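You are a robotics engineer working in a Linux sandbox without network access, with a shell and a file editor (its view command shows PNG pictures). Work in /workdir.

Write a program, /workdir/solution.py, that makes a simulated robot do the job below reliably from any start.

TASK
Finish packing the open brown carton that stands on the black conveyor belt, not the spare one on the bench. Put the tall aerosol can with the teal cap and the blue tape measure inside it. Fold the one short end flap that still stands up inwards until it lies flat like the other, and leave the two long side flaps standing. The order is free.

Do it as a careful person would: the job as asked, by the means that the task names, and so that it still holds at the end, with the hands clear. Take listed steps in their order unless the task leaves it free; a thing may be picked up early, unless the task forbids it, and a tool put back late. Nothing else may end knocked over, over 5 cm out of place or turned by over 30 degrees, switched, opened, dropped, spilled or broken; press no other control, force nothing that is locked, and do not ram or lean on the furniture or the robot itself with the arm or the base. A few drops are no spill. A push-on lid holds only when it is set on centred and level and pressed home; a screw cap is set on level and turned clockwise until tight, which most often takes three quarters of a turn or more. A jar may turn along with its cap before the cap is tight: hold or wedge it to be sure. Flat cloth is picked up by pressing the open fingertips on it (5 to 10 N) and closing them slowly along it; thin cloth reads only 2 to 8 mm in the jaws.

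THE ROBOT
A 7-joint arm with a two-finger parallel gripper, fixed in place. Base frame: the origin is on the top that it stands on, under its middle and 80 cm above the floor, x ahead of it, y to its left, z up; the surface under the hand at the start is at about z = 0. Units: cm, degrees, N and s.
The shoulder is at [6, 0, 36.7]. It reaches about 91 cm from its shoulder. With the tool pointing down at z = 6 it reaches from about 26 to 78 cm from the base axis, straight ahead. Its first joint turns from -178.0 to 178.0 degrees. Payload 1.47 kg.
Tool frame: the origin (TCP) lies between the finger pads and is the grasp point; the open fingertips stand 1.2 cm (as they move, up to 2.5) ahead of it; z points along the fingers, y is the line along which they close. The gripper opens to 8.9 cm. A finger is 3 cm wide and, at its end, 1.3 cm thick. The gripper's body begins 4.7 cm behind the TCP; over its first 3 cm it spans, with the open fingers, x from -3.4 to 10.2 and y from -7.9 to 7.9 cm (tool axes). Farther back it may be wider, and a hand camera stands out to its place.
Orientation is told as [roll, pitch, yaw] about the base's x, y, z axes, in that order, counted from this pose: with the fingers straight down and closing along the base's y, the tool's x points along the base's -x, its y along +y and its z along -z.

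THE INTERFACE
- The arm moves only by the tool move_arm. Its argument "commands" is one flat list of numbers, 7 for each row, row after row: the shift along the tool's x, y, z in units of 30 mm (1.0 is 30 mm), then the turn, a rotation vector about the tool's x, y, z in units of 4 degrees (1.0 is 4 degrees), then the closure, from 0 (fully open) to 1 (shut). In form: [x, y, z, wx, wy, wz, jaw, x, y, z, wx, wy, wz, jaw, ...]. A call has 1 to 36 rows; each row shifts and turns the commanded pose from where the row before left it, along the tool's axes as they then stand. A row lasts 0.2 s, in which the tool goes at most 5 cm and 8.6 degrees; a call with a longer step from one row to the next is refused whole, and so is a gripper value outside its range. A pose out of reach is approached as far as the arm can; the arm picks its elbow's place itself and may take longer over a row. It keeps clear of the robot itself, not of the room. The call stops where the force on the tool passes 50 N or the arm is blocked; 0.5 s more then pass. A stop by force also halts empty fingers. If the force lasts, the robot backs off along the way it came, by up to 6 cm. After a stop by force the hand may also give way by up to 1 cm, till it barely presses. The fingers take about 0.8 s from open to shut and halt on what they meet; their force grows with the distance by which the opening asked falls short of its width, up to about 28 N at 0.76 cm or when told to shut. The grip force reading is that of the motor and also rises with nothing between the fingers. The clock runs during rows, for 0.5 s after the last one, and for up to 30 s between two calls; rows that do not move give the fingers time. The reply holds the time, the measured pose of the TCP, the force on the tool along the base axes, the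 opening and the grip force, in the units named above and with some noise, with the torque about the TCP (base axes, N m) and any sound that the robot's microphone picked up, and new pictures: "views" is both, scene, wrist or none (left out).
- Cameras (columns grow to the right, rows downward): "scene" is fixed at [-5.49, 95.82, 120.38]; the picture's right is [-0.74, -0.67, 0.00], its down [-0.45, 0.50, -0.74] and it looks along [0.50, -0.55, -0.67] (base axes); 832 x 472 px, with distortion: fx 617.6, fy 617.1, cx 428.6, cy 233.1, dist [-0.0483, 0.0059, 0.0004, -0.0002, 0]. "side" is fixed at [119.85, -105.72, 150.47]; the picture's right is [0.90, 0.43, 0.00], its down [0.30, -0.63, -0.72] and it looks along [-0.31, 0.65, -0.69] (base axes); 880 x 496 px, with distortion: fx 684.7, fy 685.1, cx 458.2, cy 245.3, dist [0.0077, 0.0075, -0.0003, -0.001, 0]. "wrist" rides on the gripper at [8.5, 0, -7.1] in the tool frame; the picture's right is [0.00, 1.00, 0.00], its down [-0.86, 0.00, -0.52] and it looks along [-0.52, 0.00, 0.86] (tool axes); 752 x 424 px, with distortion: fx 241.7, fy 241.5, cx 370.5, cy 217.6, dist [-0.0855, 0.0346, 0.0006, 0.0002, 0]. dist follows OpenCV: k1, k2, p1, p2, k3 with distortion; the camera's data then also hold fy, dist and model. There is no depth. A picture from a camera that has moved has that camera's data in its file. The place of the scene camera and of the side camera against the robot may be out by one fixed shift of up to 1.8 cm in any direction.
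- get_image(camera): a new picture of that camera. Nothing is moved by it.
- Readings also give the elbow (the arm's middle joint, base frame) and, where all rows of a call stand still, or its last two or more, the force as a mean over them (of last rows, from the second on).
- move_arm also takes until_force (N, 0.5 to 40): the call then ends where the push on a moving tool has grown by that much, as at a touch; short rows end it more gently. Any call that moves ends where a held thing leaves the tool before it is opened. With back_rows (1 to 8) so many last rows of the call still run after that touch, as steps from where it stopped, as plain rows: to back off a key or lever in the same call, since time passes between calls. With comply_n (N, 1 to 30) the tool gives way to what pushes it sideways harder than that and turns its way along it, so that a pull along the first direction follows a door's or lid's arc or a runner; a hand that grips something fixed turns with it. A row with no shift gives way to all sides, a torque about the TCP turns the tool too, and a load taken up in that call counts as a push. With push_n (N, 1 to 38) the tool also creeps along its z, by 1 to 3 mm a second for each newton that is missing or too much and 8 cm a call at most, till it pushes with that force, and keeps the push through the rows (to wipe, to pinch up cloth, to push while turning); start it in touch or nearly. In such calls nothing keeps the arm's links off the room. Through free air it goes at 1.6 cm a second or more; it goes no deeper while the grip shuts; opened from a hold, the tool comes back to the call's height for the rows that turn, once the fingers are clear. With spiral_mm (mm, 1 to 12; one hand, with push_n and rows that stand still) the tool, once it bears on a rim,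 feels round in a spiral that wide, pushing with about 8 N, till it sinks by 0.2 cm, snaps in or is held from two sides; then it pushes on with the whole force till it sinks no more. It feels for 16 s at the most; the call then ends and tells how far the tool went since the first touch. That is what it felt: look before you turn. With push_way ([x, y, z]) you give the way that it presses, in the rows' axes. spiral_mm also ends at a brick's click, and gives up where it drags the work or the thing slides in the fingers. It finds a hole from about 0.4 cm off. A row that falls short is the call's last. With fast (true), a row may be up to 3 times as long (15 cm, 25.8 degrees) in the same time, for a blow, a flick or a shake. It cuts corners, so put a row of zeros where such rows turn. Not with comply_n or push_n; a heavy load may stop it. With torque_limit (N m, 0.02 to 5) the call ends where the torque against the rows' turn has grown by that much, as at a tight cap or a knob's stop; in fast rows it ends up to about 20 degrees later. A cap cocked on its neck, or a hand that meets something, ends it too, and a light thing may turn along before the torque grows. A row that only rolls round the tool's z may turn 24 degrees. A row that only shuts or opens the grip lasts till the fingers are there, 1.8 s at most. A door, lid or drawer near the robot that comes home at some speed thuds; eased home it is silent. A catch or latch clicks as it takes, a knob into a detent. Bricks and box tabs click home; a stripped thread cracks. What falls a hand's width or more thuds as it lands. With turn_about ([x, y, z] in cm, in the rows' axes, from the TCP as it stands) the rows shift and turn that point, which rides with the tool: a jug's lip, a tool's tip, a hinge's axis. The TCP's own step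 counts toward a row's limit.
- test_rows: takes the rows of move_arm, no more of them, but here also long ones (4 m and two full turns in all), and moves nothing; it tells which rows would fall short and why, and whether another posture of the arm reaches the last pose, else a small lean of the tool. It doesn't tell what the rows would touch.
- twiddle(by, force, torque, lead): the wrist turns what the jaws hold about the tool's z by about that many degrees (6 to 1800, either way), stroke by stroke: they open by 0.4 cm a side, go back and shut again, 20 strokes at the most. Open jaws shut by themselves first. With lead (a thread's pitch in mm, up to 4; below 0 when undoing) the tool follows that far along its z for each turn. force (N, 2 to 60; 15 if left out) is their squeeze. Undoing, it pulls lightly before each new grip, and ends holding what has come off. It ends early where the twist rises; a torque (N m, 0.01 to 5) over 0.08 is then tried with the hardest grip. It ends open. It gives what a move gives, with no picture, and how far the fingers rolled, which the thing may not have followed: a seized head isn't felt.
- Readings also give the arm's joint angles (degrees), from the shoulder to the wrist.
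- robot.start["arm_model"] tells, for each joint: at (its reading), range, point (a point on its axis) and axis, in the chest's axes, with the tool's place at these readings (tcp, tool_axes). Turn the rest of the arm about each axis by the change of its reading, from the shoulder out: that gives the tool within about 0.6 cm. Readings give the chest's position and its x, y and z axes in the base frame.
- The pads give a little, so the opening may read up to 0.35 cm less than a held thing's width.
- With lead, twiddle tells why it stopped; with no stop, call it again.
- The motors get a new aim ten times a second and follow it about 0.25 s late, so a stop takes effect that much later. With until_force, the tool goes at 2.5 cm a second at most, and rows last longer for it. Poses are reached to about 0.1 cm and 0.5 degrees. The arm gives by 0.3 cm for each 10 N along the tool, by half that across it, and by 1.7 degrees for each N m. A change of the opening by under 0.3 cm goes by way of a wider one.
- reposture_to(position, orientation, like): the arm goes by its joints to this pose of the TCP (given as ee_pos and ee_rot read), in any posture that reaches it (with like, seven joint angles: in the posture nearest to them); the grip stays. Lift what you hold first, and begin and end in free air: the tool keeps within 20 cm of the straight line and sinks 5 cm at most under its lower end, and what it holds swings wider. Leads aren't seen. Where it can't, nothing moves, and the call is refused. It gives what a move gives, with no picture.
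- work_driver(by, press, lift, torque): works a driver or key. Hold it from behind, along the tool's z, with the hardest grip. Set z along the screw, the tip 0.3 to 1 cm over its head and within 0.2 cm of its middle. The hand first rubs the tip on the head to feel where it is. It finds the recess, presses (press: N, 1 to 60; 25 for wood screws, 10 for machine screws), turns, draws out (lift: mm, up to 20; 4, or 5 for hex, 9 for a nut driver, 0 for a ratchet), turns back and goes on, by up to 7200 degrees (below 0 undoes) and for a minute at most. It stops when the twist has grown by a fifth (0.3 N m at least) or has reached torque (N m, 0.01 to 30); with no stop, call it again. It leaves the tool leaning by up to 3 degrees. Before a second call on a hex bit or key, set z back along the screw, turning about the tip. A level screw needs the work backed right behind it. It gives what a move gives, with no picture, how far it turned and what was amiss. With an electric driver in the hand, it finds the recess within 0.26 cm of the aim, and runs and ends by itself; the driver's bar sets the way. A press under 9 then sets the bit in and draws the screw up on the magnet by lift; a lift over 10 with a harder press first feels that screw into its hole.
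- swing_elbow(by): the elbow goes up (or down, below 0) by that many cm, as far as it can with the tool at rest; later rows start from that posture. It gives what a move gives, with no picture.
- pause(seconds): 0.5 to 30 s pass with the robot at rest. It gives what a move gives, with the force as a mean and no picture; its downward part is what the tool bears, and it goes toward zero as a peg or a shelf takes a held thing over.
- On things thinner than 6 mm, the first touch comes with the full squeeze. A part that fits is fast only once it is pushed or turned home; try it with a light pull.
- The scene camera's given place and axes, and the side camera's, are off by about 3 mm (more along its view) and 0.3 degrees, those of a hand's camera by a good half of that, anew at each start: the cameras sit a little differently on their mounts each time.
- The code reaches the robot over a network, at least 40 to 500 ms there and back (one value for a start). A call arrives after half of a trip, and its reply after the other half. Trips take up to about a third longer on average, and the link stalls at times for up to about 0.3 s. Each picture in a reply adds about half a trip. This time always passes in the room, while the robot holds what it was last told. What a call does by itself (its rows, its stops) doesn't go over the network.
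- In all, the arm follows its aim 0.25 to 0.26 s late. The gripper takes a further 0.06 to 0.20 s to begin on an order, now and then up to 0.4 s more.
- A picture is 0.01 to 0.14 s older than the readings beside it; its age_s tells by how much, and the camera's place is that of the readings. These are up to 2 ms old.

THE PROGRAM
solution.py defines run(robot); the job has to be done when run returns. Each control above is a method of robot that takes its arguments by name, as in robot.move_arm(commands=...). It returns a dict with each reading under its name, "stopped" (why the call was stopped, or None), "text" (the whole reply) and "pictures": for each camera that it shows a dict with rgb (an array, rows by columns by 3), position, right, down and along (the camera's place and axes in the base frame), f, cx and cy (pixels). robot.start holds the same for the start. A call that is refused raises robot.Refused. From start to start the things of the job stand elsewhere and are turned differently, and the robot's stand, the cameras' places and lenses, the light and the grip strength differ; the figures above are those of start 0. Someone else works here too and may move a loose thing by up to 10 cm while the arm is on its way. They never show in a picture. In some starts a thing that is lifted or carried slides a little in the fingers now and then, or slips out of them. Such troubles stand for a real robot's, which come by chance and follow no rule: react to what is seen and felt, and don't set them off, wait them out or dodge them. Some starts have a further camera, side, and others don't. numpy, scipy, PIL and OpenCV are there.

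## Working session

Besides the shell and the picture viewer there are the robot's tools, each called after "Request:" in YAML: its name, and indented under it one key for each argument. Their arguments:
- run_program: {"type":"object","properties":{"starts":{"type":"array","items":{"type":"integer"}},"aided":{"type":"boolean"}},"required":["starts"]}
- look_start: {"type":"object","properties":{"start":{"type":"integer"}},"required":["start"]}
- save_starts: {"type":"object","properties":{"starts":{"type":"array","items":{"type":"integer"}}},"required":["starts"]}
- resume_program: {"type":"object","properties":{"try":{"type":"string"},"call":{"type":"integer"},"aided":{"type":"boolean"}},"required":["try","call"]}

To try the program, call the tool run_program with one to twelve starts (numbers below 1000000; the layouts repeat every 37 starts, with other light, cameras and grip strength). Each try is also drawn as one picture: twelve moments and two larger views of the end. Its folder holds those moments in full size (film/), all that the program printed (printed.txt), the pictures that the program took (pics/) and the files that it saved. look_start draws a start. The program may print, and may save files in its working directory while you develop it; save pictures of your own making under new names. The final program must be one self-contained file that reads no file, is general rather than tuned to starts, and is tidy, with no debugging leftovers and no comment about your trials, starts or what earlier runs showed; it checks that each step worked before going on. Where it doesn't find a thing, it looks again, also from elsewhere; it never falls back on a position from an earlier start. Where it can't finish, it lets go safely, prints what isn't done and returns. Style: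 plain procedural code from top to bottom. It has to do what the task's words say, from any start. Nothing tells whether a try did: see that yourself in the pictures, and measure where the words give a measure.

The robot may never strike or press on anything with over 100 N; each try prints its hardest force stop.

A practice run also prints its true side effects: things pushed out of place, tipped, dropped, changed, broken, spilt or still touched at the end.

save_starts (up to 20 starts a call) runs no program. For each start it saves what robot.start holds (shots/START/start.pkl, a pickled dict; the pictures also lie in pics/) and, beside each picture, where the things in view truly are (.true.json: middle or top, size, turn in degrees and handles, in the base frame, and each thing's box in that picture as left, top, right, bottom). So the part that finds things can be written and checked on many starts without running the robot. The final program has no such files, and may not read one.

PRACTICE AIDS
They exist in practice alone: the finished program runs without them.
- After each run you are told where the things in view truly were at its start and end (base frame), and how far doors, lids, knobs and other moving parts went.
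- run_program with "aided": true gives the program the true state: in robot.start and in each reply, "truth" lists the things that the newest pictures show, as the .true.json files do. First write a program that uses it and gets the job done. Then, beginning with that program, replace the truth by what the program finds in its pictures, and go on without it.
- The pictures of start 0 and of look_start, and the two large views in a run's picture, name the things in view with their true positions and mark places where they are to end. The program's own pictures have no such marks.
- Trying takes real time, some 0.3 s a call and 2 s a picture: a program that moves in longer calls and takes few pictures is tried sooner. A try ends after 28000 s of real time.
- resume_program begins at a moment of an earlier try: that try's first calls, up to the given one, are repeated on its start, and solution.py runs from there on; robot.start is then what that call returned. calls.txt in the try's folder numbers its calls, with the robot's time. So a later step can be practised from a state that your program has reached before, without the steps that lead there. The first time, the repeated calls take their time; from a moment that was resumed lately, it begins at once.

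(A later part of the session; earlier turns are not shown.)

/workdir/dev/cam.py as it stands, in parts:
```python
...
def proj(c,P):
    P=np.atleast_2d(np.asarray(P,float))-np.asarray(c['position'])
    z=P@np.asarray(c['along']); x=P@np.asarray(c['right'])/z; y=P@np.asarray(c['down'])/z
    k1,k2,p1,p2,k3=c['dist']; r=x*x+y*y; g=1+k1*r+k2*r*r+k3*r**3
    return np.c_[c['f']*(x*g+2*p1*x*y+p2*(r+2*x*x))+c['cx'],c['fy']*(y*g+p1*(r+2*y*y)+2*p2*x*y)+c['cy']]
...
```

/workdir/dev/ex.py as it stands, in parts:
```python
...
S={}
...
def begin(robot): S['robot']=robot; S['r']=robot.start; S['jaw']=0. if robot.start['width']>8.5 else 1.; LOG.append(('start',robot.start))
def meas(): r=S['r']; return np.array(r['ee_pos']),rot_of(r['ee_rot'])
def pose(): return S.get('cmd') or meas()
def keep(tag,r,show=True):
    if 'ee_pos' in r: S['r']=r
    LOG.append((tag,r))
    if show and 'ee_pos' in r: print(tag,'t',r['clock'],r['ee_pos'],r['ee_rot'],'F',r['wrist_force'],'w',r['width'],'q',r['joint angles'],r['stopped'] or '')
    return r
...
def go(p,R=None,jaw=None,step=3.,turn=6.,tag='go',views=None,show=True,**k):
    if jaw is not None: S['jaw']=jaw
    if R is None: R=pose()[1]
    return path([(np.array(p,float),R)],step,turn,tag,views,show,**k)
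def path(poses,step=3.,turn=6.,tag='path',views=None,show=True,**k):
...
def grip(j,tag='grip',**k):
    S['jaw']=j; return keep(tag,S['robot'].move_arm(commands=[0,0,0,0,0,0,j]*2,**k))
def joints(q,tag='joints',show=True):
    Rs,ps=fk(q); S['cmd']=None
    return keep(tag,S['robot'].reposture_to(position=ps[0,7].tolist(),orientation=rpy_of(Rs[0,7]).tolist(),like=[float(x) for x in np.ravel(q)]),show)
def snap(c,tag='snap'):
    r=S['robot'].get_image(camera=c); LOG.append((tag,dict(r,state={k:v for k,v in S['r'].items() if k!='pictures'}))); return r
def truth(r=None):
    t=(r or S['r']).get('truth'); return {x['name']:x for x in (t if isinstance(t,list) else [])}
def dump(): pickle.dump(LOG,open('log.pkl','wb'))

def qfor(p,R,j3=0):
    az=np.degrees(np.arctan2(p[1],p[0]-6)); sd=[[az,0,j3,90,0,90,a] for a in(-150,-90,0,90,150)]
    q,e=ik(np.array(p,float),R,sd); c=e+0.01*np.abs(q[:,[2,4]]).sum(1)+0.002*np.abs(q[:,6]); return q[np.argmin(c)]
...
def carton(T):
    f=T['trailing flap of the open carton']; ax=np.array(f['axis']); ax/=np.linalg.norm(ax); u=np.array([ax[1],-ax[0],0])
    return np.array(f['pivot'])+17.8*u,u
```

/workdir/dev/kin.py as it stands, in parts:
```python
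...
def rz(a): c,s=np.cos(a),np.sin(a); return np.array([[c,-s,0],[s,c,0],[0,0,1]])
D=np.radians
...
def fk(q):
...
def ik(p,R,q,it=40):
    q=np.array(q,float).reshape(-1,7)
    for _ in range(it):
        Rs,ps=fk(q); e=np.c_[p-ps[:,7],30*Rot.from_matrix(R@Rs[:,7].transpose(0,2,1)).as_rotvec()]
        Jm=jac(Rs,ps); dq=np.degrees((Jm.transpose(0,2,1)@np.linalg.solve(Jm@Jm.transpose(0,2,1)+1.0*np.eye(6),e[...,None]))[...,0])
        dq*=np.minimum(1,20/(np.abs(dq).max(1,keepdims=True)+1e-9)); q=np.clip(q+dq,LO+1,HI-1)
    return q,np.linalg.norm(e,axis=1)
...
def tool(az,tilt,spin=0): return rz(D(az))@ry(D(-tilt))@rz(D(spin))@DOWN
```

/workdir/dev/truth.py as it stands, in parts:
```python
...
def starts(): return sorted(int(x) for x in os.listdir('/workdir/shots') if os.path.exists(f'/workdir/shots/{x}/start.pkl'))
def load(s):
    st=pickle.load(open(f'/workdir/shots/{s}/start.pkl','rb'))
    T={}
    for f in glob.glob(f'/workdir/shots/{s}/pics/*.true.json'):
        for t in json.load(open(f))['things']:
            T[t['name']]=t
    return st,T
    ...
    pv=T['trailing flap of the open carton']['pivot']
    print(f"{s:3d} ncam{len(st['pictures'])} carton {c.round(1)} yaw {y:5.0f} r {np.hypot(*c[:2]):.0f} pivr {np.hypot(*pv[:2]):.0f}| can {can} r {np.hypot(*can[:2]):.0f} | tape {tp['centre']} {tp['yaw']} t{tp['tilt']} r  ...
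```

View /tmp/m1.png

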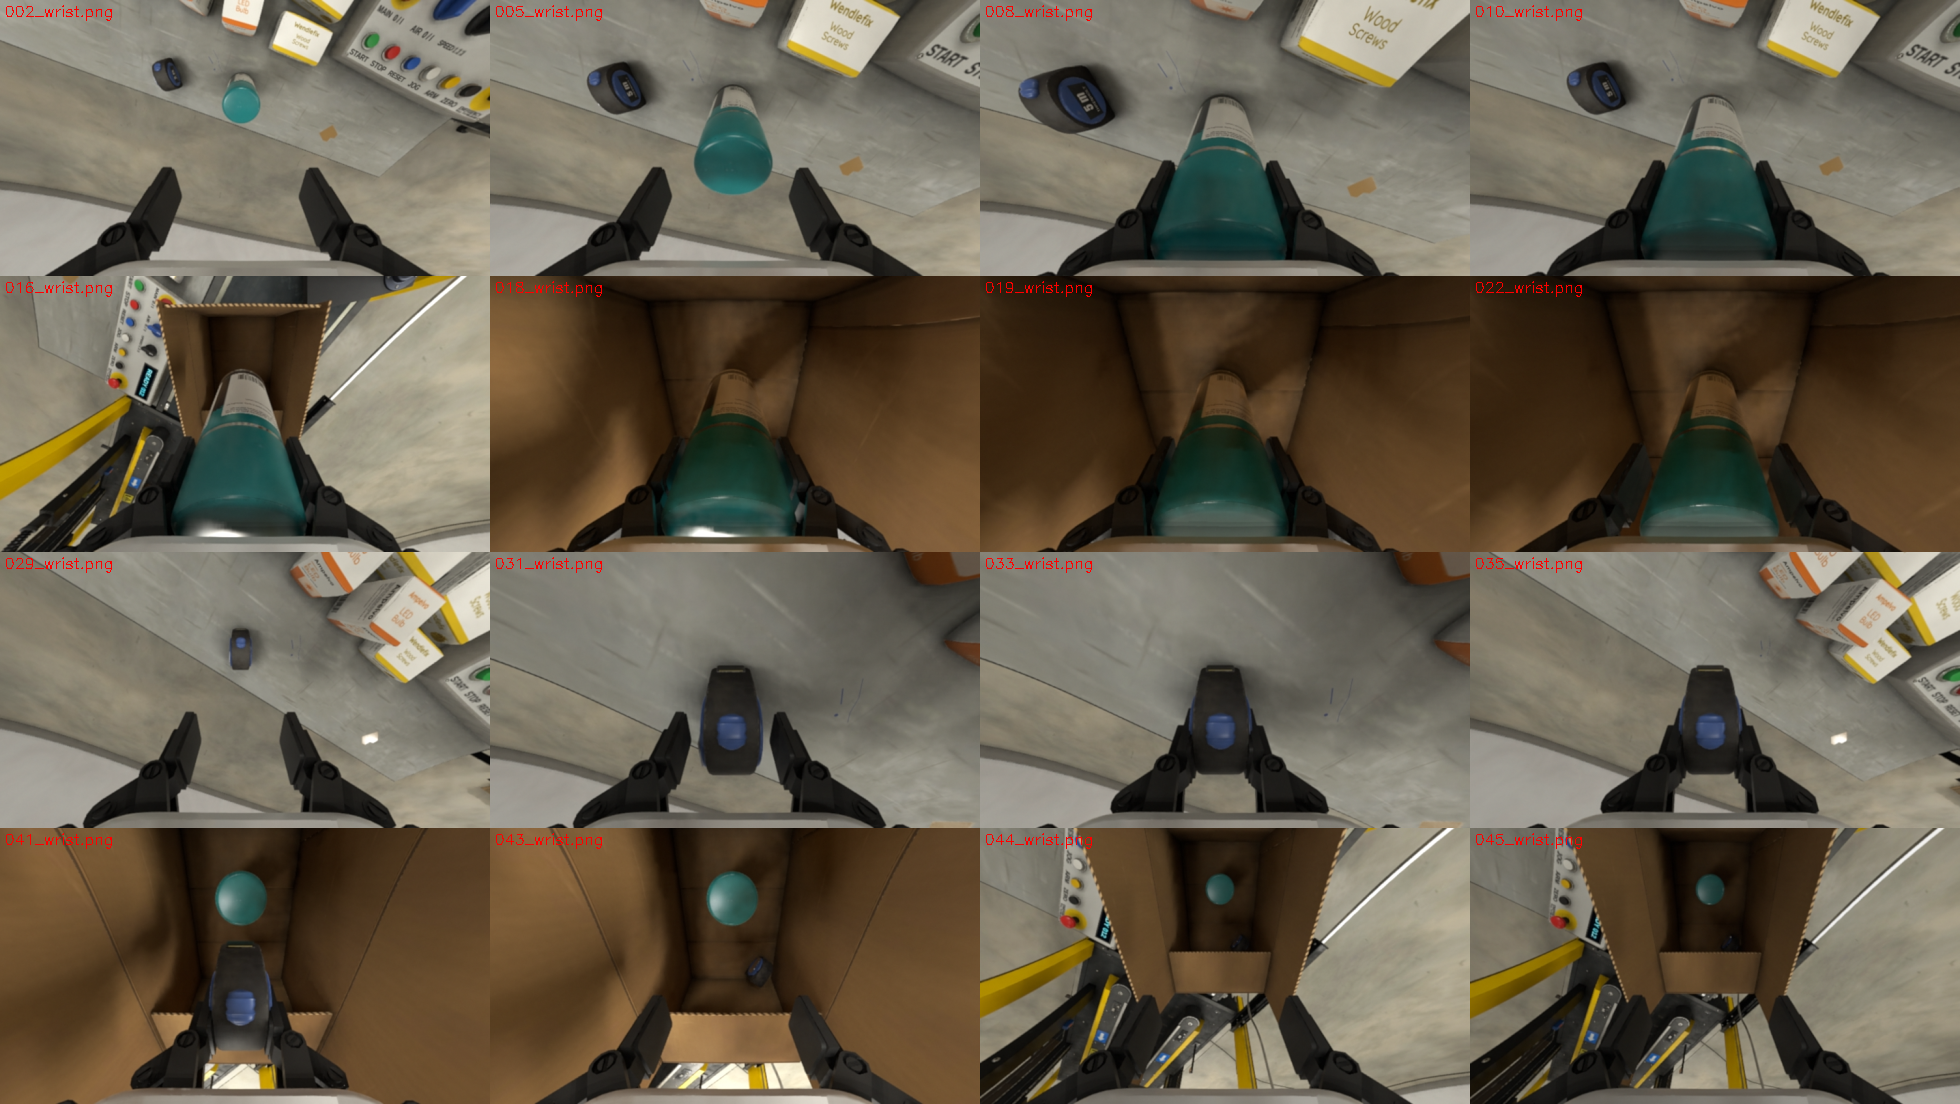

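```bash
cd /workdir; cat > solution.py <<'E'
import sys,os; sys.path.insert(0,'/workdir/dev')
from ex import *
Z=np.array([0,0,1.])
def fl():
    T=truth(snap('wrist')); print('    flap',[(k[:5],t.get('now')) for k,t in T.items() if 'flap' in k],[(t.get('top') or t.get('centre'),t['yaw']) for k,t in T.items() if k=='open carton'],T['trailing flap of the open carton']['pivot'])
def run(robot):
    begin(robot); T=truth(); c,u=carton(T); h=c-17.8*u
    yaw=np.degrees(np.arctan2(u[1],u[0])); R=tool(yaw,0,180)
    joints(qfor([40,10,55],tool(30,0,180)))
    go(h-4*u+22*Z,R,jaw=1); go(h-4*u+10*Z,R,views='wrist')
    def at(a,r=8): return h+r*(np.sin(D(a))*u+np.cos(D(a))*Z)-1.5*np.cos(D(a))*u+2.5*Z
    for a in (15,30,45,60,75,85):
        go(at(a),R,step=1); r=keep('p',robot.pause(seconds=.5),False); print(a,r['mean force']); fl()
    for a in (90,95,100,110):
        go(at(a),R,step=.5,until_force=12); r=keep('p',robot.pause(seconds=.5),False); print(a,r['mean force']); fl()
        go(at(a)+6*Z,R,show=False); fl()
        keep('p',robot.pause(seconds=10),False); fl()
    go(c+25*Z,R,jaw=0.5,views='both')
    v=np.cross(Z,u); w=c-11.9*v
    go(w+20*Z,R); go(w+9*Z,R,until_force=5,views='wrist'); grip(1,views='wrist'); fl()
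    for i in range(1,5):
        go(w+9*Z-u*i*1.0,R,step=.5); r=keep('p',robot.pause(seconds=.5),False); print(r['mean force'],r['moment']); fl()
    for i in range(1,4):
        go(w+(9+i*.7)*Z-u*4,R,step=.5); r=keep('p',robot.pause(seconds=.5),False); print(r['mean force'],r['moment']); fl()
    go(w+9*Z-4*u,R); grip(.5); go(w+25*Z,R,views='both'); fl()
    dump()
E
```

```text
(no output)
```

Request:
run_program:
  starts: [5]
  aided: true

```text
start 5: the program ran to its end; ended at 146 s after 79 calls; force stops 0; side effects: none; picture: runs/007_start5/film.png
truly, at the start (base frame, cm): contact cleaner can middle [60.0, -23.1, 7.5], turned 103.0 degrees; open carton top [36.1, 36.0, 0.8], turned 78.0 degrees; tape measure middle [50.1, -38.0, 2.7], turned 170.0 degrees; trailing flap of the open carton middle [32.6, 18.8, 30.9], turned to 3.0 degrees (shut 90.0, open 0.0); front flap of the open carton middle [47.9, 33.6, 31.4], turned to -2.0 degrees (shut 90.0, open 0.0); arm tip roller middle [50.3, 50.3, 49.5], turned to -0.0 degrees (shut 0.0, open 360.0); back flap of the open carton middle [24.3, 38.4, 31.4], turned to -3.0 degrees (shut 90.0, open 0.0); leading flap of the open carton middle [38.5, 47.8, 25.2], turned to 89.9 degrees (shut 90.0, open 0.0)
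truly, at the end (base frame, cm): contact cleaner can middle [60.0, -23.1, 7.5], turned 103.0 degrees; open carton top [35.5, 32.1, 0.8], turned 79.0 degrees; tape measure middle [50.1, -38.0, 2.7], turned 170.0 degrees; trailing flap of the open carton middle [33.1, 20.2, 25.2], turned to 89.2 degrees (shut 90.0, open 0.0); arm tip roller middle [50.3, 50.3, 49.5], turned to -0.0 degrees (shut 0.0, open 360.0); front flap of the open carton middle [47.1, 29.7, 31.4], turned to -0.1 degrees (shut 90.0, open 0.0); leading flap of the open carton middle [37.9, 43.9, 25.2], turned to 89.3 degrees (shut 90.0, open 0.0); back flap of the open carton middle [23.6, 34.5, 31.4], turned to -3.0 degrees (shut 90.0, open 0.0); folding arm middle [62.7, 62.7, 58.6], turned to -0.0 degrees (shut 0.0, open 70.0); open carton middle [35.5, 32.1, 12.8], turned 79.0 degrees
truly, parts that move: trailing flap of the open carton turns from 90 (shut) to 0 (open) degrees: 3 at the start, 3 to 113.5 on the way, 89.2 at the end; front flap of the open carton turns from 90 (shut) to 0 (open) degrees: -2 at the start, -5 to 0.7 on the way, -0.1 at the end; arm tip roller turns from 0 (shut) to 360 (open) degrees: -0 at the start, -0 to -0 on the way, -0 at the end; back flap of the open carton turns from 90 (shut) to 0 (open) degrees: -3 at the start, -3 to -3 on the way, -3 at the end; leading flap of the open carton turns from 90 (shut) to 0 (open) degrees: 89.9 at the start, 89.3 to 89.9 on the way, 89.3 at the end; main switch turns from 0 (shut) to 90 (open) degrees: 90 at the start, 90 to 90 on the way, 90 at the end; air valve turns from 0 (shut) to 90 (open) degrees: 90 at the start, 90 to 90 on the way, 90 at the end; start button slides from 0 (shut) to 5 (open) mm: -0 at the start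, -0 to -0 on the way, -0 at the end
0.5, -102.1] F [-0.3, 3.7, 3.7] w 0.36 q [27.3, 10.8, 11.5, 101.2, -2.1, 67.7, -38.5] 
[0.28, 3.99, 3.1] [0.24, -0.04, -0.23]
    flap [('trail', 89.1), ('front', 0.2), ('leadi', 89.4), ('back ', -3.0)] [([36.4, 35.6, 13.0], 78.0)] [32.5, 18.1, 25.2]
go t 121.7 [47.63, 31.37, 34.19] [0.2, -0.2, -102.2] F [2.4, 2.6, 2.4] w 0.36 q [26.8, 9.4, 11.2, 103.2, -2.3, 67.6, -39.1] 
[1.49, 0.91, 3.12] [0.1, -0.13, -0.31]
    flap [('trail', 89.1), ('front', 0.6), ('leadi', 89.3), ('back ', -3.0)] [([36.2, 34.2, 12.8], 77.0)] [32.3, 16.8, 25.2]
go t 125.2 [47.37, 30.73, 34.47] [0.4, 0.9, -102.0] F [1.8, 4.5, 4.3] w 0.36 q [26.1, 7.5, 11.0, 105.4, -1.3, 66.4, -40.5] 
[2.36, 5.01, 5.53] [0.32, -0.14, -0.24]
    flap [('trail', 89.1), ('front', 0.7), ('leadi', 89.3), ('back ', -3.0)] [([36.0, 33.8, 13.1], 78.0)] [32.2, 16.2, 25.2]
go t 128.4 [47.05, 29.64, 34.27] [0.1, 0.2, -102.0] F [0.5, 3.3, 2.3] w 0.36 q [25.6, 6.3, 10.7, 106.9, -1.2, 66.7, -41.3] 
[0.74, 3.15, 2.33] [0.14, -0.03, -0.21]
    flap [('trail', 89.2), ('front', 0.2), ('leadi', 89.3), ('back ', -3.0)] [([35.6, 32.5, 12.9], 78.0)] [31.8, 15.0, 25.2]
go t 131.7 [47.04, 29.44, 34.71] [-0.1, -0.2, -101.9] F [0.1, 0.0, -1.8] w 0.36 q [25.6, 6.3, 10.7, 106.2, -1.3, 67.9, -41.4] 
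[0.18, 0.09, -1.75] [0.0, 0.03, -0.01]
    flap [('trail', 89.2), ('front', -1.5), ('leadi', 89.3), ('back ', -3.0)] [([35.9, 32.1, 13.1], 78.0)] [31.9, 14.7, 25.5]
go t 135.0 [47.18, 29.52, 35.51] [0.0, -0.2, -101.8] F [0.4, -0.7, -2.1] w 0.36 q [25.6, 6.3, 10.7, 104.8, -1.4, 69.1, -41.5] 
[1.02, -0.28, -0.42] [0.32, -0.1, -0.08]
    flap [('trail', 89.2), ('front', -3.1), ('leadi', 89.3), ('back ', -3.0)] [([36.4, 32.0, 13.5], 78.0)] [32.1, 14.7, 25.8]
go t 138.2 [47.13, 29.44, 36.2] [0.0, -0.2, -101.9] F [-0.4, 0.0, -2.5] w 0.36 q [25.5, 5.9, 10.7, 104.2, -1.3, 70.2, -41.6] 
[0.58, -0.15, -0.59] [0.34, -0.08, -0.03]
    flap [('trail', 89.2), ('front', -4.9), ('leadi', 89.3), ('back ', -3.0)] [([36.9, 31.9, 13.8], 78.0)] [32.1, 14.7, 26.2]
go t 141.3 [47.01, 29.45, 34.17] [0.0, 0.0, -101.6] F [-1.0, 0.1, 2.1] w 0.36 q [25.4, 6.3, 10.8, 107.1, -1.3, 66.8, -41.8] 
grip t 143.2 [47.01, 29.45, 33.98] [0.0, 0.0, -102.1] F [-0.1, 0.4, -0.1] w 4.4 q [25.4, 6.4, 10.7, 107.3, -1.3, 66.5, -41.3] 
go t 145.3 [47.83, 33.47, 50.0] [0.0, -0.1, -102.1] F [0.1, -0.6, 0.0] w 4.4 q [28.6, 15.3, 12.9, 69.5, -3.4, 95.7, -37.1] 
    flap [('trail', 89.2), ('front', -0.1), ('leadi', 89.3), ('back ', -3.0)] [([35.5, 32.1, 12.8], 79.0)] [31.9, 14.6, 25.2]
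```

```bash
cd /workdir; cut -c1-210 runs/007_start5/printed.txt | head -58
```

```text
joints t 3.5 [40.02, 10.04, 55.03] [-0.2, 0.0, -149.7] F [0.8, -0.2, 0.0] w 8.86 q [16.7, -18.9, -0.3, 98.9, 0.1, 100.0, -13.8] 
go t 6.2 [31.8, 14.61, 47.17] [0.3, -0.1, -101.6] F [0.2, 0.2, -0.7] w 0.0 q [29.1, -34.3, 0.4, 123.9, 0.0, 90.3, -48.9] 
go t 7.9 [31.86, 14.52, 35.05] [0.1, -0.2, -101.8] F [-0.1, 0.4, 0.3] w 0.0 q [28.9, -35.6, 0.4, 144.6, 0.0, 71.1, -49.0] 
go t 10.0 [32.79, 19.1, 35.35] [0.2, -0.2, -101.7] F [-0.8, 0.2, -0.1] w 0.0 q [30.7, -28.8, 4.2, 139.4, 1.9, 69.4, -44.5] 
15 [-0.07, 0.37, 0.01]
    flap [('trail', 16.3), ('front', -2.0), ('back ', -3.0), ('leadi', 89.9)] [([36.1, 36.0, 12.8], 78.0)] [32.6, 18.5, 25.2]
go t 13.5 [33.19, 21.07, 34.47] [0.1, -0.2, -101.8] F [-0.4, -0.5, -0.2] w 0.0 q [31.4, -25.3, 5.8, 138.2, 2.4, 67.1, -42.6] 
30 [0.08, -0.23, 0.12]
    flap [('trail', 32.2), ('front', -2.0), ('back ', -3.0), ('leadi', 89.8)] [([36.1, 36.0, 12.8], 78.0)] [32.6, 18.5, 25.2]
go t 16.9 [33.54, 22.95, 33.27] [0.2, -0.2, -101.7] F [-1.2, 0.2, -0.6] w 0.0 q [31.9, -21.9, 7.2, 137.5, 2.7, 64.3, -40.8] 
45 [0.0, 0.12, -0.01]
    flap [('trail', 48.1), ('front', -2.0), ('back ', -3.0), ('leadi', 89.8)] [([36.1, 36.0, 12.8], 78.0)] [32.6, 18.5, 25.2]
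go t 20.4 [33.87, 24.46, 31.64] [0.2, -0.2, -101.7] F [-0.3, -0.5, -0.5] w 0.0 q [32.3, -18.5, 8.4, 137.3, 2.8, 61.1, -39.3] 
60 [-0.09, 0.09, 0.17]
    flap [('trail', 63.2), ('front', -2.0), ('back ', -3.0), ('leadi', 89.8)] [([36.1, 36.0, 12.8], 78.0)] [32.6, 18.5, 25.2]
go t 23.9 [34.1, 25.62, 29.8] [0.2, -0.2, -101.7] F [0.0, -0.2, 0.4] w 0.0 q [32.6, -15.4, 9.4, 137.7, 2.7, 57.5, -38.1] 
75 [0.23, -0.02, -0.02]
    flap [('trail', 77.3), ('front', -2.0), ('back ', -3.0), ('leadi', 89.7)] [([36.1, 36.0, 12.8], 78.0)] [32.6, 18.5, 25.2]
go t 27.1 [34.22, 26.06, 28.44] [0.2, -0.2, -101.7] F [-0.5, 0.3, -0.2] w 0.0 q [32.6, -13.6, 9.8, 138.4, 2.5, 55.1, -37.5] 
85 [0.09, -0.22, -0.04]
    flap [('trail', 86.0), ('front', -2.0), ('back ', -3.0), ('leadi', 89.7)] [([36.1, 36.0, 12.8], 78.0)] [32.6, 18.5, 25.2]
go t 30.4 [34.31, 26.26, 27.72] [0.2, -0.1, -101.7] F [-0.1, 1.1, 0.0] w 0.0 q [32.6, -12.6, 10.0, 138.7, 2.4, 53.7, -37.3] 
90 [0.1, 0.17, 0.2]
    flap [('trail', 90.3), ('front', -2.0), ('back ', -3.0), ('leadi', 89.7)] [([36.1, 36.0, 12.8], 78.0)] [32.6, 18.5, 25.2]
    flap [('trail', 90.1), ('front', -2.0), ('back ', -3.0), ('leadi', 89.6)] [([36.1, 36.0, 12.8], 78.0)] [32.6, 18.5, 25.2]
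    flap [('trail', 90.1), ('front', -2.0), ('back ', -3.0), ('leadi', 89.6)] [([36.1, 36.0, 12.8], 78.0)] [32.6, 18.5, 25.2]
go t 49.6 [34.34, 26.4, 27.05] [0.2, -0.2, -101.7] F [-0.8, -0.5, 2.4] w 0.0 q [32.4, -11.7, 10.4, 139.1, 2.3, 52.5, -37.1] 
95 [-0.35, -0.74, 2.64]
    flap [('trail', 96.3), ('front', -2.0), ('back ', -3.0), ('leadi', 89.6)] [([36.1, 36.0, 12.8], 78.0)] [32.6, 18.5, 25.2]
    flap [('trail', 89.5), ('front', -2.0), ('back ', -3.0), ('leadi', 89.6)] [([36.1, 36.0, 12.8], 78.0)] [32.6, 18.5, 25.2]
    flap [('trail', 89.5), ('front', -2.0), ('back ', -3.0), ('leadi', 89.6)] [([36.1, 36.0, 12.8], 78.0)] [32.6, 18.5, 25.2]
go t 68.8 [34.41, 26.4, 26.34] [0.2, -0.2, -101.7] F [1.3, -1.2, 2.5] w 0.0 q [32.1, -11.0, 10.7, 139.6, 2.2, 51.3, -37.0] 
100 [0.07, -0.37, 2.61]
    flap [('trail', 102.1), ('front', -2.0), ('back ', -3.0), ('leadi', 89.5)] [([36.1, 36.0, 12.8], 78.0)] [32.6, 18.5, 25.2]
    flap [('trail', 89.1), ('front', -2.0), ('back ', -3.0), ('leadi', 89.5)] [([36.1, 36.0, 12.8], 78.0)] [32.6, 18.5, 25.2]
    flap [('trail', 89.1), ('front', -2.0), ('back ', -3.0), ('leadi', 89.5)] [([36.1, 36.0, 12.8], 78.0)] [32.6, 18.5, 25.2]
go t 88.1 [34.43, 26.25, 24.99] [0.3, -0.2, -101.7] F [1.1, -0.3, 2.9] w 0.0 q [31.8, -9.8, 10.9, 141.0, 2.0, 48.7, -37.1] 
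110 [-0.16, 0.09, 3.29]
    flap [('trail', 113.5), ('front', -2.0), ('back ', -3.0), ('leadi', 89.4)] [([36.1, 36.0, 12.8], 78.0)] [32.6, 18.5, 25.2]
    flap [('trail', 89.1), ('front', -2.0), ('back ', -3.0), ('leadi', 89.4)] [([36.1, 36.0, 12.8], 78.0)] [32.6, 18.5, 25.2]
    flap [('trail', 89.1), ('front', -2.0), ('back ', -3.0), ('leadi', 89.4)] [([36.1, 36.0, 12.8], 78.0)] [32.6, 18.5, 25.2]
go t 106.1 [36.2, 35.97, 49.98] [0.0, -0.1, -101.8] F [0.2, 0.4, 0.3] w 4.48 q [34.2, 0.3, 15.9, 88.1, -0.2, 91.7, -28.1] 
go t 108.4 [47.96, 33.44, 45.09] [0.0, -0.1, -101.9] F [-0.4, -1.3, 0.4] w 4.48 q [28.7, 12.6, 11.6, 81.2, -2.6, 86.6, -37.9] 
go t 113.7 [47.88, 33.31, 34.16] [0.0, -0.2, -101.8] F [0.1, 0.9, 0.9] w 4.48 q [28.0, 12.3, 11.7, 99.4, -2.8, 68.6, -37.7] 
grip t 116.2 [47.84, 33.32, 34.17] [-0.2, -0.2, -101.7] F [-1.1, 0.7, -0.6] w 0.36 q [27.9, 12.4, 11.7, 99.3, -2.6, 68.9, -38.0] 
    flap [('trail', 89.1), ('front', -0.4), ('leadi', 89.4), ('back ', -3.0)] [([36.2, 36.0, 12.8], 78.0)] [32.7, 18.5, 25.2]
go t 118.4 [47.82, 32.62, 34.4] [0.2, 0.5, -102.1] F [-0.3, 3.7, 3.7] w 0.36 q [27.3, 10.8, 11.5, 101.2, -2.1, 67.7, -38.5] 
[0.28, 3.99, 3.1] [0.24, -0.04, -0.23]
    flap [('trail', 89.1), ('front', 0.2), ('leadi', 89.4), ('back ', -3.0)] [([36.4, 35.6, 13.0], 78.0)] [32.5, 18.1, 25.2]
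go t 121.7 [47.63, 31.37, 34.19] [0.2, -0.2, -102.2] F [2.4, 2.6, 2.4] w 0.36 q [26.8, 9.4, 11.2, 103.2, -2.3, 67.6, -39.1] 
[1.49, 0.91, 3.12] [0.1, -0.13, -0.31]
    flap [('trail', 89.1), ('front', 0.6), ('leadi', 89.3), ('back ', -3.0)] [([36.2, 34.2, 12.8], 77.0)] [32.3, 16.8, 25.2]
go t 125.2 [47.37, 30.73, 34.47] [0.4, 0.9, -102.0] F [1.8, 4.5, 4.3] w 0.36 q [26.1, 7.5, 11.0, 105.4, -1.3, 66.4, -40.5] 
[2.36, 5.01, 5.53] [0.32, -0.14, -0.24]
    flap [('trail', 89.1), ('front', 0.7), ('leadi', 89.3), ('back ', -3.0)] [([36.0, 33.8, 13.1], 78.0)] [32.2, 16.2, 25.2]
go t 128.4 [47.05, 29.64, 34.27] [0.1, 0.2, -102.0] F [0.5, 3.3, 2.3] w 0.36 q [25.6, 6.3, 10.7, 106.9, -1.2, 66.7, -41.3] 
[0.74, 3.15, 2.33] [0.14, -0.03, -0.21]
    flap [('trail', 89.2), ('front', 0.2), ('leadi', 89.3), ('back ', -3.0)] [([35.6, 32.5, 12.9], 78.0)] [31.8, 15.0, 25.2]
```

```bash
cd /workdir; cat > solution.py <<'E'
import sys,os; sys.path.insert(0,'/workdir/dev')
from ex import *
Z=np.array([0,0,1.])
def pred(q,p1,R1,n=20):
    Rs,ps=fk(q); p0,R0=ps[0,7],Rs[0,7]; rv=Rot.from_matrix(R0.T@R1).as_rotvec()
    for t in np.linspace(0,1,n+1)[1:]: q,e=ik(p0+t*(p1-p0),R0@Rot.from_rotvec(rv*t).as_matrix(),q,4)
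    return q[0]
def run(robot):
    begin(robot); rng=np.random.default_rng(3)
    go([42,-10,55],tool(-10,0))
    for q in ([-20,-10,0,95,0,95,0],[-20,20,0,70,0,90,0],[-20,20,0,70,0,90,90],[-20,20,0,70,0,90,125],[-20,20,0,70,0,90,150],[-20,20,0,70,0,90,-165],[-40,20,30,70,-10,90,0],[10,30,-50,70,25,90,-60],[-20,35,0,35,0,110,0],[-20,35,0,35,0,60,0],[-20,25,0,75,0,15,0],[-20,20,0,80,100,50,0]):
        try: joints(q,show=False)
        except robot.Refused as e: print('refused',q); continue
        q0=np.array(S['r']['joint angles']); print('like',q,'got',q0-q)
        keep('p',robot.move_arm(commands=[0.]*70),False); print('   still',np.array(S['r']['joint angles'])-q0)
        p,R=meas(); S['cmd']=(p,R); rad=np.array([p[0]-6,p[1],0]); rad/=np.linalg.norm(rad)
        for d,rot in ((-Z*18,0),(Z*18,0),(np.cross(rad,Z)*12,0),(np.cross(Z,rad)*12,20),(-rad*15,0)):
            q0=np.array(S['r']['joint angles']); p,R=pose(); r=go(p+d,rz(D(rot))@R,show=False); q1=np.array(r['joint angles']); qp=pred(q0,*meas())
            print('   err',q1-qp,'elbow',np.linalg.norm(fk(q1)[1][0,3]-fk(qp)[1][0,3]).round(1),'lag',(meas()[0]-p-d).round(1),r['stopped'] or '')
    dump()
E
```

```text
(no output)
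```

Request:
run_program:
  starts: [30]
  aided: true

```text
start 30: the program ran to its end; ended at 157 s after 79 calls; force stops 0; side effects: none; picture: runs/008_start30/film.png
truly, at the start (base frame, cm): contact cleaner can middle [85.5, -16.3, 8.1], turned -158.0 degrees; open carton top [86.9, 38.3, 1.4], turned -16.0 degrees; tape measure middle [54.4, -13.7, 3.3], turned -164.0 degrees; trailing flap of the open carton middle [70.1, 43.1, 31.5], turned to 3.0 degrees (shut 90.0, open 0.0); leading flap of the spare carton middle [19.2, 52.0, 30.9], turned to 6.0 degrees (shut 90.0, open 0.0); front flap of the spare carton middle [2.0, 39.6, 31.3], turned to -6.0 degrees (shut 90.0, open 0.0)
truly, at the end (base frame, cm): contact cleaner can middle [85.5, -16.3, 8.1], turned -158.0 degrees; open carton top [86.9, 38.3, 1.4], turned -16.0 degrees; tape measure middle [54.4, -13.7, 3.3], turned -164.0 degrees; trailing flap of the open carton middle [70.1, 43.1, 31.5], turned to 3.0 degrees (shut 90.0, open 0.0)
truly, parts that move: trailing flap of the open carton turns from 90 (shut) to 0 (open) degrees: 3 at the start, 3 to 3 on the way, 3 at the end; leading flap of the spare carton turns from 90 (shut) to 0 (open) degrees: 6 at the start, 6 to 6 on the way, 6 at the end; front flap of the spare carton turns from 90 (shut) to 0 (open) degrees: -6 at the start, -6 to -6 on the way, -6 at the end; front flap of the open carton turns from 90 (shut) to 0 (open) degrees: -2 at the start, -2 to -2 on the way, -2 at the end; start button slides from 0 (shut) to 5 (open) mm: -0 at the start, -0 to -0 on the way, -0 at the end
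 0] got [-0.6 -0.1  0.5  0.3  0.2 -0.2 -0.3]
   still [-0.1  0.   0.1  0.   0.   0.   0. ]
   err [ 1.7 -0.2 -1.9 -0.1  0.8 -0.1 -0.5] elbow 0.3 lag [0.1 0.2 0.3] 
   err [ 1.2 -0.2 -1.8  0.   0.7 -0.1 -0.4] elbow 0.2 lag [ 0.1 -0.1 -0.2] 
   err [ 0.8 -0.1 -1.2 -0.1  0.5  0.  -0.3] elbow 0.1 lag [-0.  -0.1  0.3] 
   err [ 0.8 -0.2 -1.2  0.1  0.4 -0.1 -0.2] elbow 0.1 lag [-0.   0.1  0. ] 
   err [-3.9 -0.4  3.2  0.1  1.   0.1 -0.8] elbow 0.5 lag [ 0.1  0.  -0. ] 
like [10, 30, -50, 70, 25, 90, -60] got [-1.5 -0.8  2.8  0.  -1.7 -0.4  0.9]
   still [-0.1 -0.1  0.2  0.   0.   0.   0.1]
   err [-0.5 -0.3  0.7  0.1 -0.5 -0.3  0.3] elbow 0.2 lag [-0.  -0.3 -0.1] 
   err [-0.5 -0.3  1.   0.1 -0.5 -0.2  0.3] elbow 0.2 lag [ 0.1  0.2 -0.4] 
   err [ 0.4  0.1 -0.6  0.1  0.4 -0.  -0.2] elbow 0.1 lag [-0.2  0.1 -0.1] 
   err [ 0.8  0.3 -1.3  0.1  0.6  0.  -0.4] elbow 0.2 lag [-0.1 -0.  -0.1] 
   err [-1.3  0.4  1.2 -0.1  0.3  0.  -0.3] elbow 0.2 lag [-0.1 -0.2 -0.1] 
like [-20, 35, 0, 35, 0, 110, 0] got [ 2.  -0.9 -4.8  1.8  2.8 -1.  -0.9]
   still [ 0.1 -0.1 -0.1  0.1  0.  -0.1 -0.1]
   err [-3.8 -0.1  4.6  0.1 -1.7 -0.1  1. ] elbow 0.6 lag [-0.3  0.   0.2] 
   err [ 0.1 -0.4 -0.3  0.8  0.3 -0.4 -0.1] elbow 0.2 lag [ 0.  -0.5 -0. ] 
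   err [-0.  -0.3  0.3  0.4 -0.3 -0.2  0.1] elbow 0.1 lag [0.9 2.9 0. ] 
   err [-0.2  0.   0.4 -0.  -0.3  0.1  0.1] elbow 0.0 lag [ 0.9  2.8 -0.1] 
   err [ 0.4 -0.  -0.3  0.  -0.  -0.   0. ] elbow 0.0 lag [ 1.1  3.1 -0.1] 
refused [-20, 35, 0, 35, 0, 60, 0]
like [-20, 25, 0, 75, 0, 15, 0] got [ 0.9  0.1 -1.1 -0.2  0.8  0.2 -0.3]
   still [ 0.   0.   0.   0.1  0.  -0.2  0. ]
   err [-0.2  0.   0.3 -0.   0.3  0.  -0.4] elbow 0.1 lag [-0.2 -0.  -0. ] 
   err [ 0.   0.1  0.   0.  -0.1 -0.1  0.2] elbow 0.0 lag [ 0. -0.  0.] 
   err [ 0.2 -0.  -0.3 -0.2  0.1  0.1 -0.1] elbow 0.0 lag [ 0.   0.  -0.1] 
   err [ 0.2 -0.  -0.3 -0.   0.2 -0.  -0. ] elbow 0.0 lag [-0.1  0.1 -0.1] 
   err [ 0.4  0.  -0.3  0.  -0.2 -0.2  0.1] elbow 0.0 lag [-0.2 -0.1  0.3] 
like [-20, 20, 0, 80, 100, 50, 0] got [-0.8  0.1  1.2 -0.1 -0.3 -0.4  0.2]
   still [-0.1 -0.1  0.1  0.  -0.1  0.  -0.1]
   err [-0.1  0.1  0.1 -0.1 -0.1 -0.1  0.1] elbow 0.0 lag [ 0.2 -0.2 -0.2] 
   err [-0.1  0.   0.2 -0.  -0.1 -0.   0. ] elbow 0.0 lag [ 0.2 -0.  -0.2] 
   err [-0.2  0.1  0.3 -0.2 -0.2 -0.1  0.1] elbow 0.0 lag [ 0.2 -0.1 -0. ] 
   err [-0.3  0.   0.7 -0.1 -0.5 -0.2  0. ] elbow 0.1 lag [-0.2 -0.1  0. ] 
   err [-0.2 -0.   0.3  0.   0.  -0.  -0. ] elbow 0.0 lag [-0.  -0.1  0.3]
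```

```bash
cd /workdir; cut -c1-150 runs/008_start30/printed.txt | sed 's/  */ /g'| head -66
```

```text
go t 3.6 [41.76, -10.06, 54.86] [0.1, 0.3, -10.1] F [0.3, 0.0, 0.0] w 8.9 q [27.2, -19.5, -32.1, 96.0, -10.3, 100.8, -175.2] 
like [-20, -10, 0, 95, 0, 95, 0] got [ 1.7 -0.1 -1.4 0.1 -0.4 -0.1 0.1]
 still [ 0. 0. 0. 0. -0.1 0. -0.1]
 err [ 0.5 -0. -0.4 0. -0.2 -0.1 0.1] elbow 0.1 lag [-0.2 0.2 0. ] 
 err [ 0.4 -0. -0.4 0. -0.1 0. 0.1] elbow 0.0 lag [0.1 0.1 0.1] 
 err [ 0.3 0. -0.3 0. 0. 0. -0. ] elbow 0.0 lag [ 0. -0. -0.] 
 err [ 0.2 -0. -0.3 -0. 0. -0.1 -0.1] elbow 0.0 lag [-0.1 0.1 -0. ] 
 err [-2.4 0. 1.3 0. 0.8 0. -1.1] elbow 0.7 lag [-0.1 0. 0. ] 
like [-20, 20, 0, 70, 0, 90, 0] got [ 0.7 0.4 -1. -0.7 0.3 0.6 -0.3]
 still [ 0. -0.2 0. 0.3 0. -0.3 0. ]
 err [ 0.3 0.1 -0.4 -0.1 0.1 -0. -0.1] elbow 0.1 lag [-0. 0.2 -0.2] 
 err [ 0.3 -0.1 -0.4 0.2 0.1 -0.1 -0.1] elbow 0.1 lag [-0.2 0. -0.2] 
 err [ 0.2 -0.1 -0.2 0.2 0.1 -0.2 -0. ] elbow 0.1 lag [0. 0. 0.1] 
 err [ 0.2 -0. -0.2 0.2 0.1 -0.1 0. ] elbow 0.0 lag [ 0.1 -0.1 0. ] 
 err [ 0.4 -0. -0.3 -0. -0.1 -0.1 0.1] elbow 0.0 lag [-0. 0.1 -0.1] 
like [-20, 20, 0, 70, 0, 90, 90] got [-0.7 0. 1. 0.1 -0.4 -0.1 0.4]
 still [ 0. 0. 0. 0. 0. 0. -0.2]
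 err [ 0.9 0. -1.1 0.1 0.4 -0.1 -0.3] elbow 0.2 lag [-0. 0.2 0.3] 
 err [ 0.7 -0. -1. -0. 0.4 0. -0.2] elbow 0.1 lag [ 0.1 0.1 -0. ] 
 err [ 0.4 -0. -0.7 0.1 0.3 -0.1 -0.2] elbow 0.1 lag [ 0. -0.1 -0.1] 
 err [ 0.4 0.1 -0.6 -0.1 0.2 0.1 -0.2] elbow 0.1 lag [ 0.1 -0.2 -0. ] 
 err [ 0.5 -0. -0.4 0.1 -0.1 -0. 0. ] elbow 0.1 lag [0.1 0.1 0. ] 
like [-20, 20, 0, 70, 0, 90, 125] got [ 1.6 0.4 -2.1 -0.6 0.7 0.4 -0.4]
 still [-0.1 -0.1 0.1 0.2 0. -0.1 -0.2]
 err [ 1. -0. -1.2 0.1 0.5 -0. -0.4] elbow 0.2 lag [0.2 0. 0. ] 
 err [ 0.9 0.1 -1.1 -0.1 0.3 0. -0.2] elbow 0.1 lag [-0.1 0.2 -0. ] 
 err [ 0.5 0.1 -0.6 -0.1 0.3 0. -0.1] elbow 0.1 lag [-0. -0.2 -0.2] 
 err [-2.5 0.1 3.4 -0.1 -1.2 0.1 0.7] elbow 0.3 lag [-0.2 0.1 -0.1] 
 err [ 0.5 0. -0.5 0. -0.1 0. 0.1] elbow 0.1 lag [-0.1 0.2 -0.1] 
like [-20, 20, 0, 70, 0, 90, 150] got [ 0.6 0.1 -0.9 -0.2 0.4 0.1 -0.3]
 still [ 0. 0.1 0. -0.2 0. 0.2 0. ]
 err [-1.2 0. 1.4 0.1 -0.5 -0. 0.3] elbow 0.2 lag [-0.1 -0.1 -0.1] 
 err [ 1.1 -0.1 -1.4 0.2 0.5 -0.1 -0.3] elbow 0.2 lag [-0. -0.1 -0.3] 
 err [ 0.6 -0.1 -0.8 0.2 0.3 -0.1 -0.2] elbow 0.1 lag [ 0.1 -0.1 0. ] 
 err [ 0.6 -0. -0.9 0. 0.3 0. -0.1] elbow 0.1 lag [ 0.1 -0.1 -0.1] 
 err [ 0.5 0. -0.5 -0. -0.1 -0.1 0. ] elbow 0.1 lag [ 0.2 -0.1 0.1] 
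like [-20, 20, 0, 70, 0, 90, -165] got [-1.2 0.2 1.7 -0.3 -0.7 0.2 0.5]
 still [0. 0. 0. 0. 0. 0. 0.1]
 err [-0.4 0. 0.5 0.1 -0.2 -0. 0.1] elbow 0.1 lag [0.2 0.1 0.1] 
 err [-0.3 0.1 0.4 -0. -0.1 0. 0. ] elbow 0.1 lag [-0.1 0.2 -0. ] 
 err [-2.4 0.1 3.4 0.1 -1.3 -0.1 -1.5] elbow 0.4 lag [ 0.1 0.1 -0.2] 
 err [-3.1 1.1 4.8 -0.1 -2.2 0.5 -1.3] elbow 0.7 lag [-0.2 -0.1 0.1] 
 err [-85. 40.6 104.3 -1.1 -27.2 5. 9.5] elbow 14.4 lag [-0.2 -0.1 -0.1] 
like [-40, 20, 30, 70, -10, 90, 0] got [-0.6 -0.1 0.5 0.3 0.2 -0.2 -0.3]
 still [-0.1 0. 0.1 0. 0. 0. 0. ]
 err [ 1.7 -0.2 -1.9 -0.1 0.8 -0.1 -0.5] elbow 0.3 lag [0.1 0.2 0.3] 
 err [ 1.2 -0.2 -1.8 0. 0.7 -0.1 -0.4] elbow 0.2 lag [ 0.1 -0.1 -0.2] 
 err [ 0.8 -0.1 -1.2 -0.1 0.5 0. -0.3] elbow 0.1 lag [-0. -0.1 0.3] 
 err [ 0.8 -0.2 -1.2 0.1 0.4 -0.1 -0.2] elbow 0.1 lag [-0. 0.1 0. ] 
 err [-3.9 -0.4 3.2 0.1 1. 0.1 -0.8] elbow 0.5 lag [ 0.1 0. -0. ] 
like [10, 30, -50, 70, 25, 90, -60] got [-1.5 -0.8 2.8 0. -1.7 -0.4 0.9]
 still [-0.1 -0.1 0.2 0. 0. 0. 0.1]
 err [-0.5 -0.3 0.7 0.1 -0.5 -0.3 0.3] elbow 0.2 lag [-0. -0.3 -0.1] 
 err [-0.5 -0.3 1. 0.1 -0.5 -0.2 0.3] elbow 0.2 lag [ 0.1 0.2 -0.4] 
 err [ 0.4 0.1 -0.6 0.1 0.4 -0. -0.2] elbow 0.1 lag [-0.2 0.1 -0.1] 
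 err [ 0.8 0.3 -1.3 0.1 0.6 0. -0.4] elbow 0.2 lag [-0.1 -0. -0.1] 
 err [-1.3 0.4 1.2 -0.1 0.3 0. -0.3] elbow 0.2 lag [-0.1 -0.2 -0.1] 
like [-20, 35, 0, 35, 0, 110, 0] got [ 2. -0.9 -4.8 1.8 2.8 -1. -0.9]
 still [ 0.1 -0.1 -0.1 0.1 0. -0.1 -0.1]
 err [-3.8 -0.1 4.6 0.1 -1.7 -0.1 1. ] elbow 0.6 lag [-0.3 0. 0.2] 
 err [ 0.1 -0.4 -0.3 0.8 0.3 -0.4 -0.1] elbow 0.2 lag [ 0. -0.5 -0. ] 
 err [-0. -0.3 0.3 0.4 -0.3 -0.2 0.1] elbow 0.1 lag [0.9 2.9 0. ] 
 err [-0.2 0. 0.4 -0. -0.3 0.1 0.1] elbow 0.0 lag [ 0.9 2.8 -0.1] 
 err [ 0.4 -0. -0.3 0. -0. -0. 0. ] elbow 0.0 lag [ 1.1 3.1 -0.1] 
refused [-20, 35, 0, 35, 0, 60, 0]
like [-20, 25, 0, 75, 0, 15, 0] got [ 0.9 0.1 -1.1 -0.2 0.8 0.2 -0.3]
```

```bash
cd /workdir; cat > dev/room.py <<'E'
import sys; sys.path.insert(0,'/workdir/dev')
from truth import *; from cam import *; from kin import rz,D
cams=[]
for s in starts():
    st,T=load(s)
    if 'arm tip roller' in T:
        p=np.array(T['arm tip roller']['centre']); a=np.round(np.degrees(np.arctan2(p[1],p[0]))/45)*45
        R=rz(D(a)); o=p*[1,1,0]-R@[71.1,0,0]
        cams+=[(c,R,o) for n,c in st['pictures'].items() if n!='wrist']
print(len(cams))
G=np.stack(np.meshgrid(np.arange(-50,135,1.5),np.arange(-70,80,1.5),np.arange(8,110,1.5),indexing='ij'),-1); P=G.reshape(-1,3)
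Y=np.zeros(len(P));B=Y.copy();N=Y.copy();U=Y.copy()
for c,R,o in cams:
    h=cv2.cvtColor(c['rgb'],cv2.COLOR_RGB2HSV); y=(h[...,0]>17)&(h[...,0]<32)&(h[...,1]>170); b=(h[...,2]<95)&(h[...,1]<130)|(h[...,2]<40)
    Q=P@R.T+o; uv=np.round(proj(c,Q)); d=Q-c['position']; ok=(uv[:,0]>=0)&(uv[:,1]>=0)&(uv[:,0]<y.shape[1])&(uv[:,1]<y.shape[0])&((d@c['along'])>.7*np.linalg.norm(d,axis=1)); uv=uv[ok].astype(int)
    k=np.ones((3,3)); N+=ok; Y[ok]+=cv2.dilate(y.astype('u1'),k)[uv[:,1],uv[:,0]]; B[ok]+=cv2.dilate((b|y).astype('u1'),k)[uv[:,1],uv[:,0]]
y=(Y>.7*N)&(N>=7); b=(B>.86*N)&(N>=7)
im=np.full((1250,1300,3),255,'u1')
for off,(i,j),lo in(((0,760),(0,1),(-50,-70)),((0,1240),(0,2),(-50,8))):
    for m,col in((b,lambda p:(int(p[2]*2.3),60,255-int(p[2]*2.3)) if j==1 else (int(np.clip(128+p[1]*2,0,255)),60,60)),(y,lambda p:(0,190,230))):
        Q=P[m&(P[:,2]>(30 if j==1 else 0))]
        for p in Q[np.argsort(Q[:,2] if j==1 else -Q[:,1])]:
            u,v=int((p[i]-lo[0])*(7 )),off[1]-int((p[j]-lo[1])*(5 if j==1 else 4.5)); cv2.rectangle(im,(u-5,v-3),(u+5,v+3),col(p),-1)
    for a in range(-50,135,10): cv2.line(im,((a+50)*7,0),((a+50)*7,1250),(200,200,200)); cv2.putText(im,str(a),((a+50)*7,775),0,.45,(0,0,0))
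    for a in (range(-70,80,10) if j==1 else range(10,110,10)):
        v=off[1]-int((a-lo[1])*(5 if j==1 else 4.5)); cv2.line(im,(0,v),(1300,v),(200,200,200)); cv2.putText(im,str(a),(0,v),0,.45,(0,0,0))
cv2.imwrite('/tmp/m1.png',im)
E
time python3 dev/room.py
```

```text
32
real	0m13.865s
user	0m16.160s
sys	0m5.584s
```

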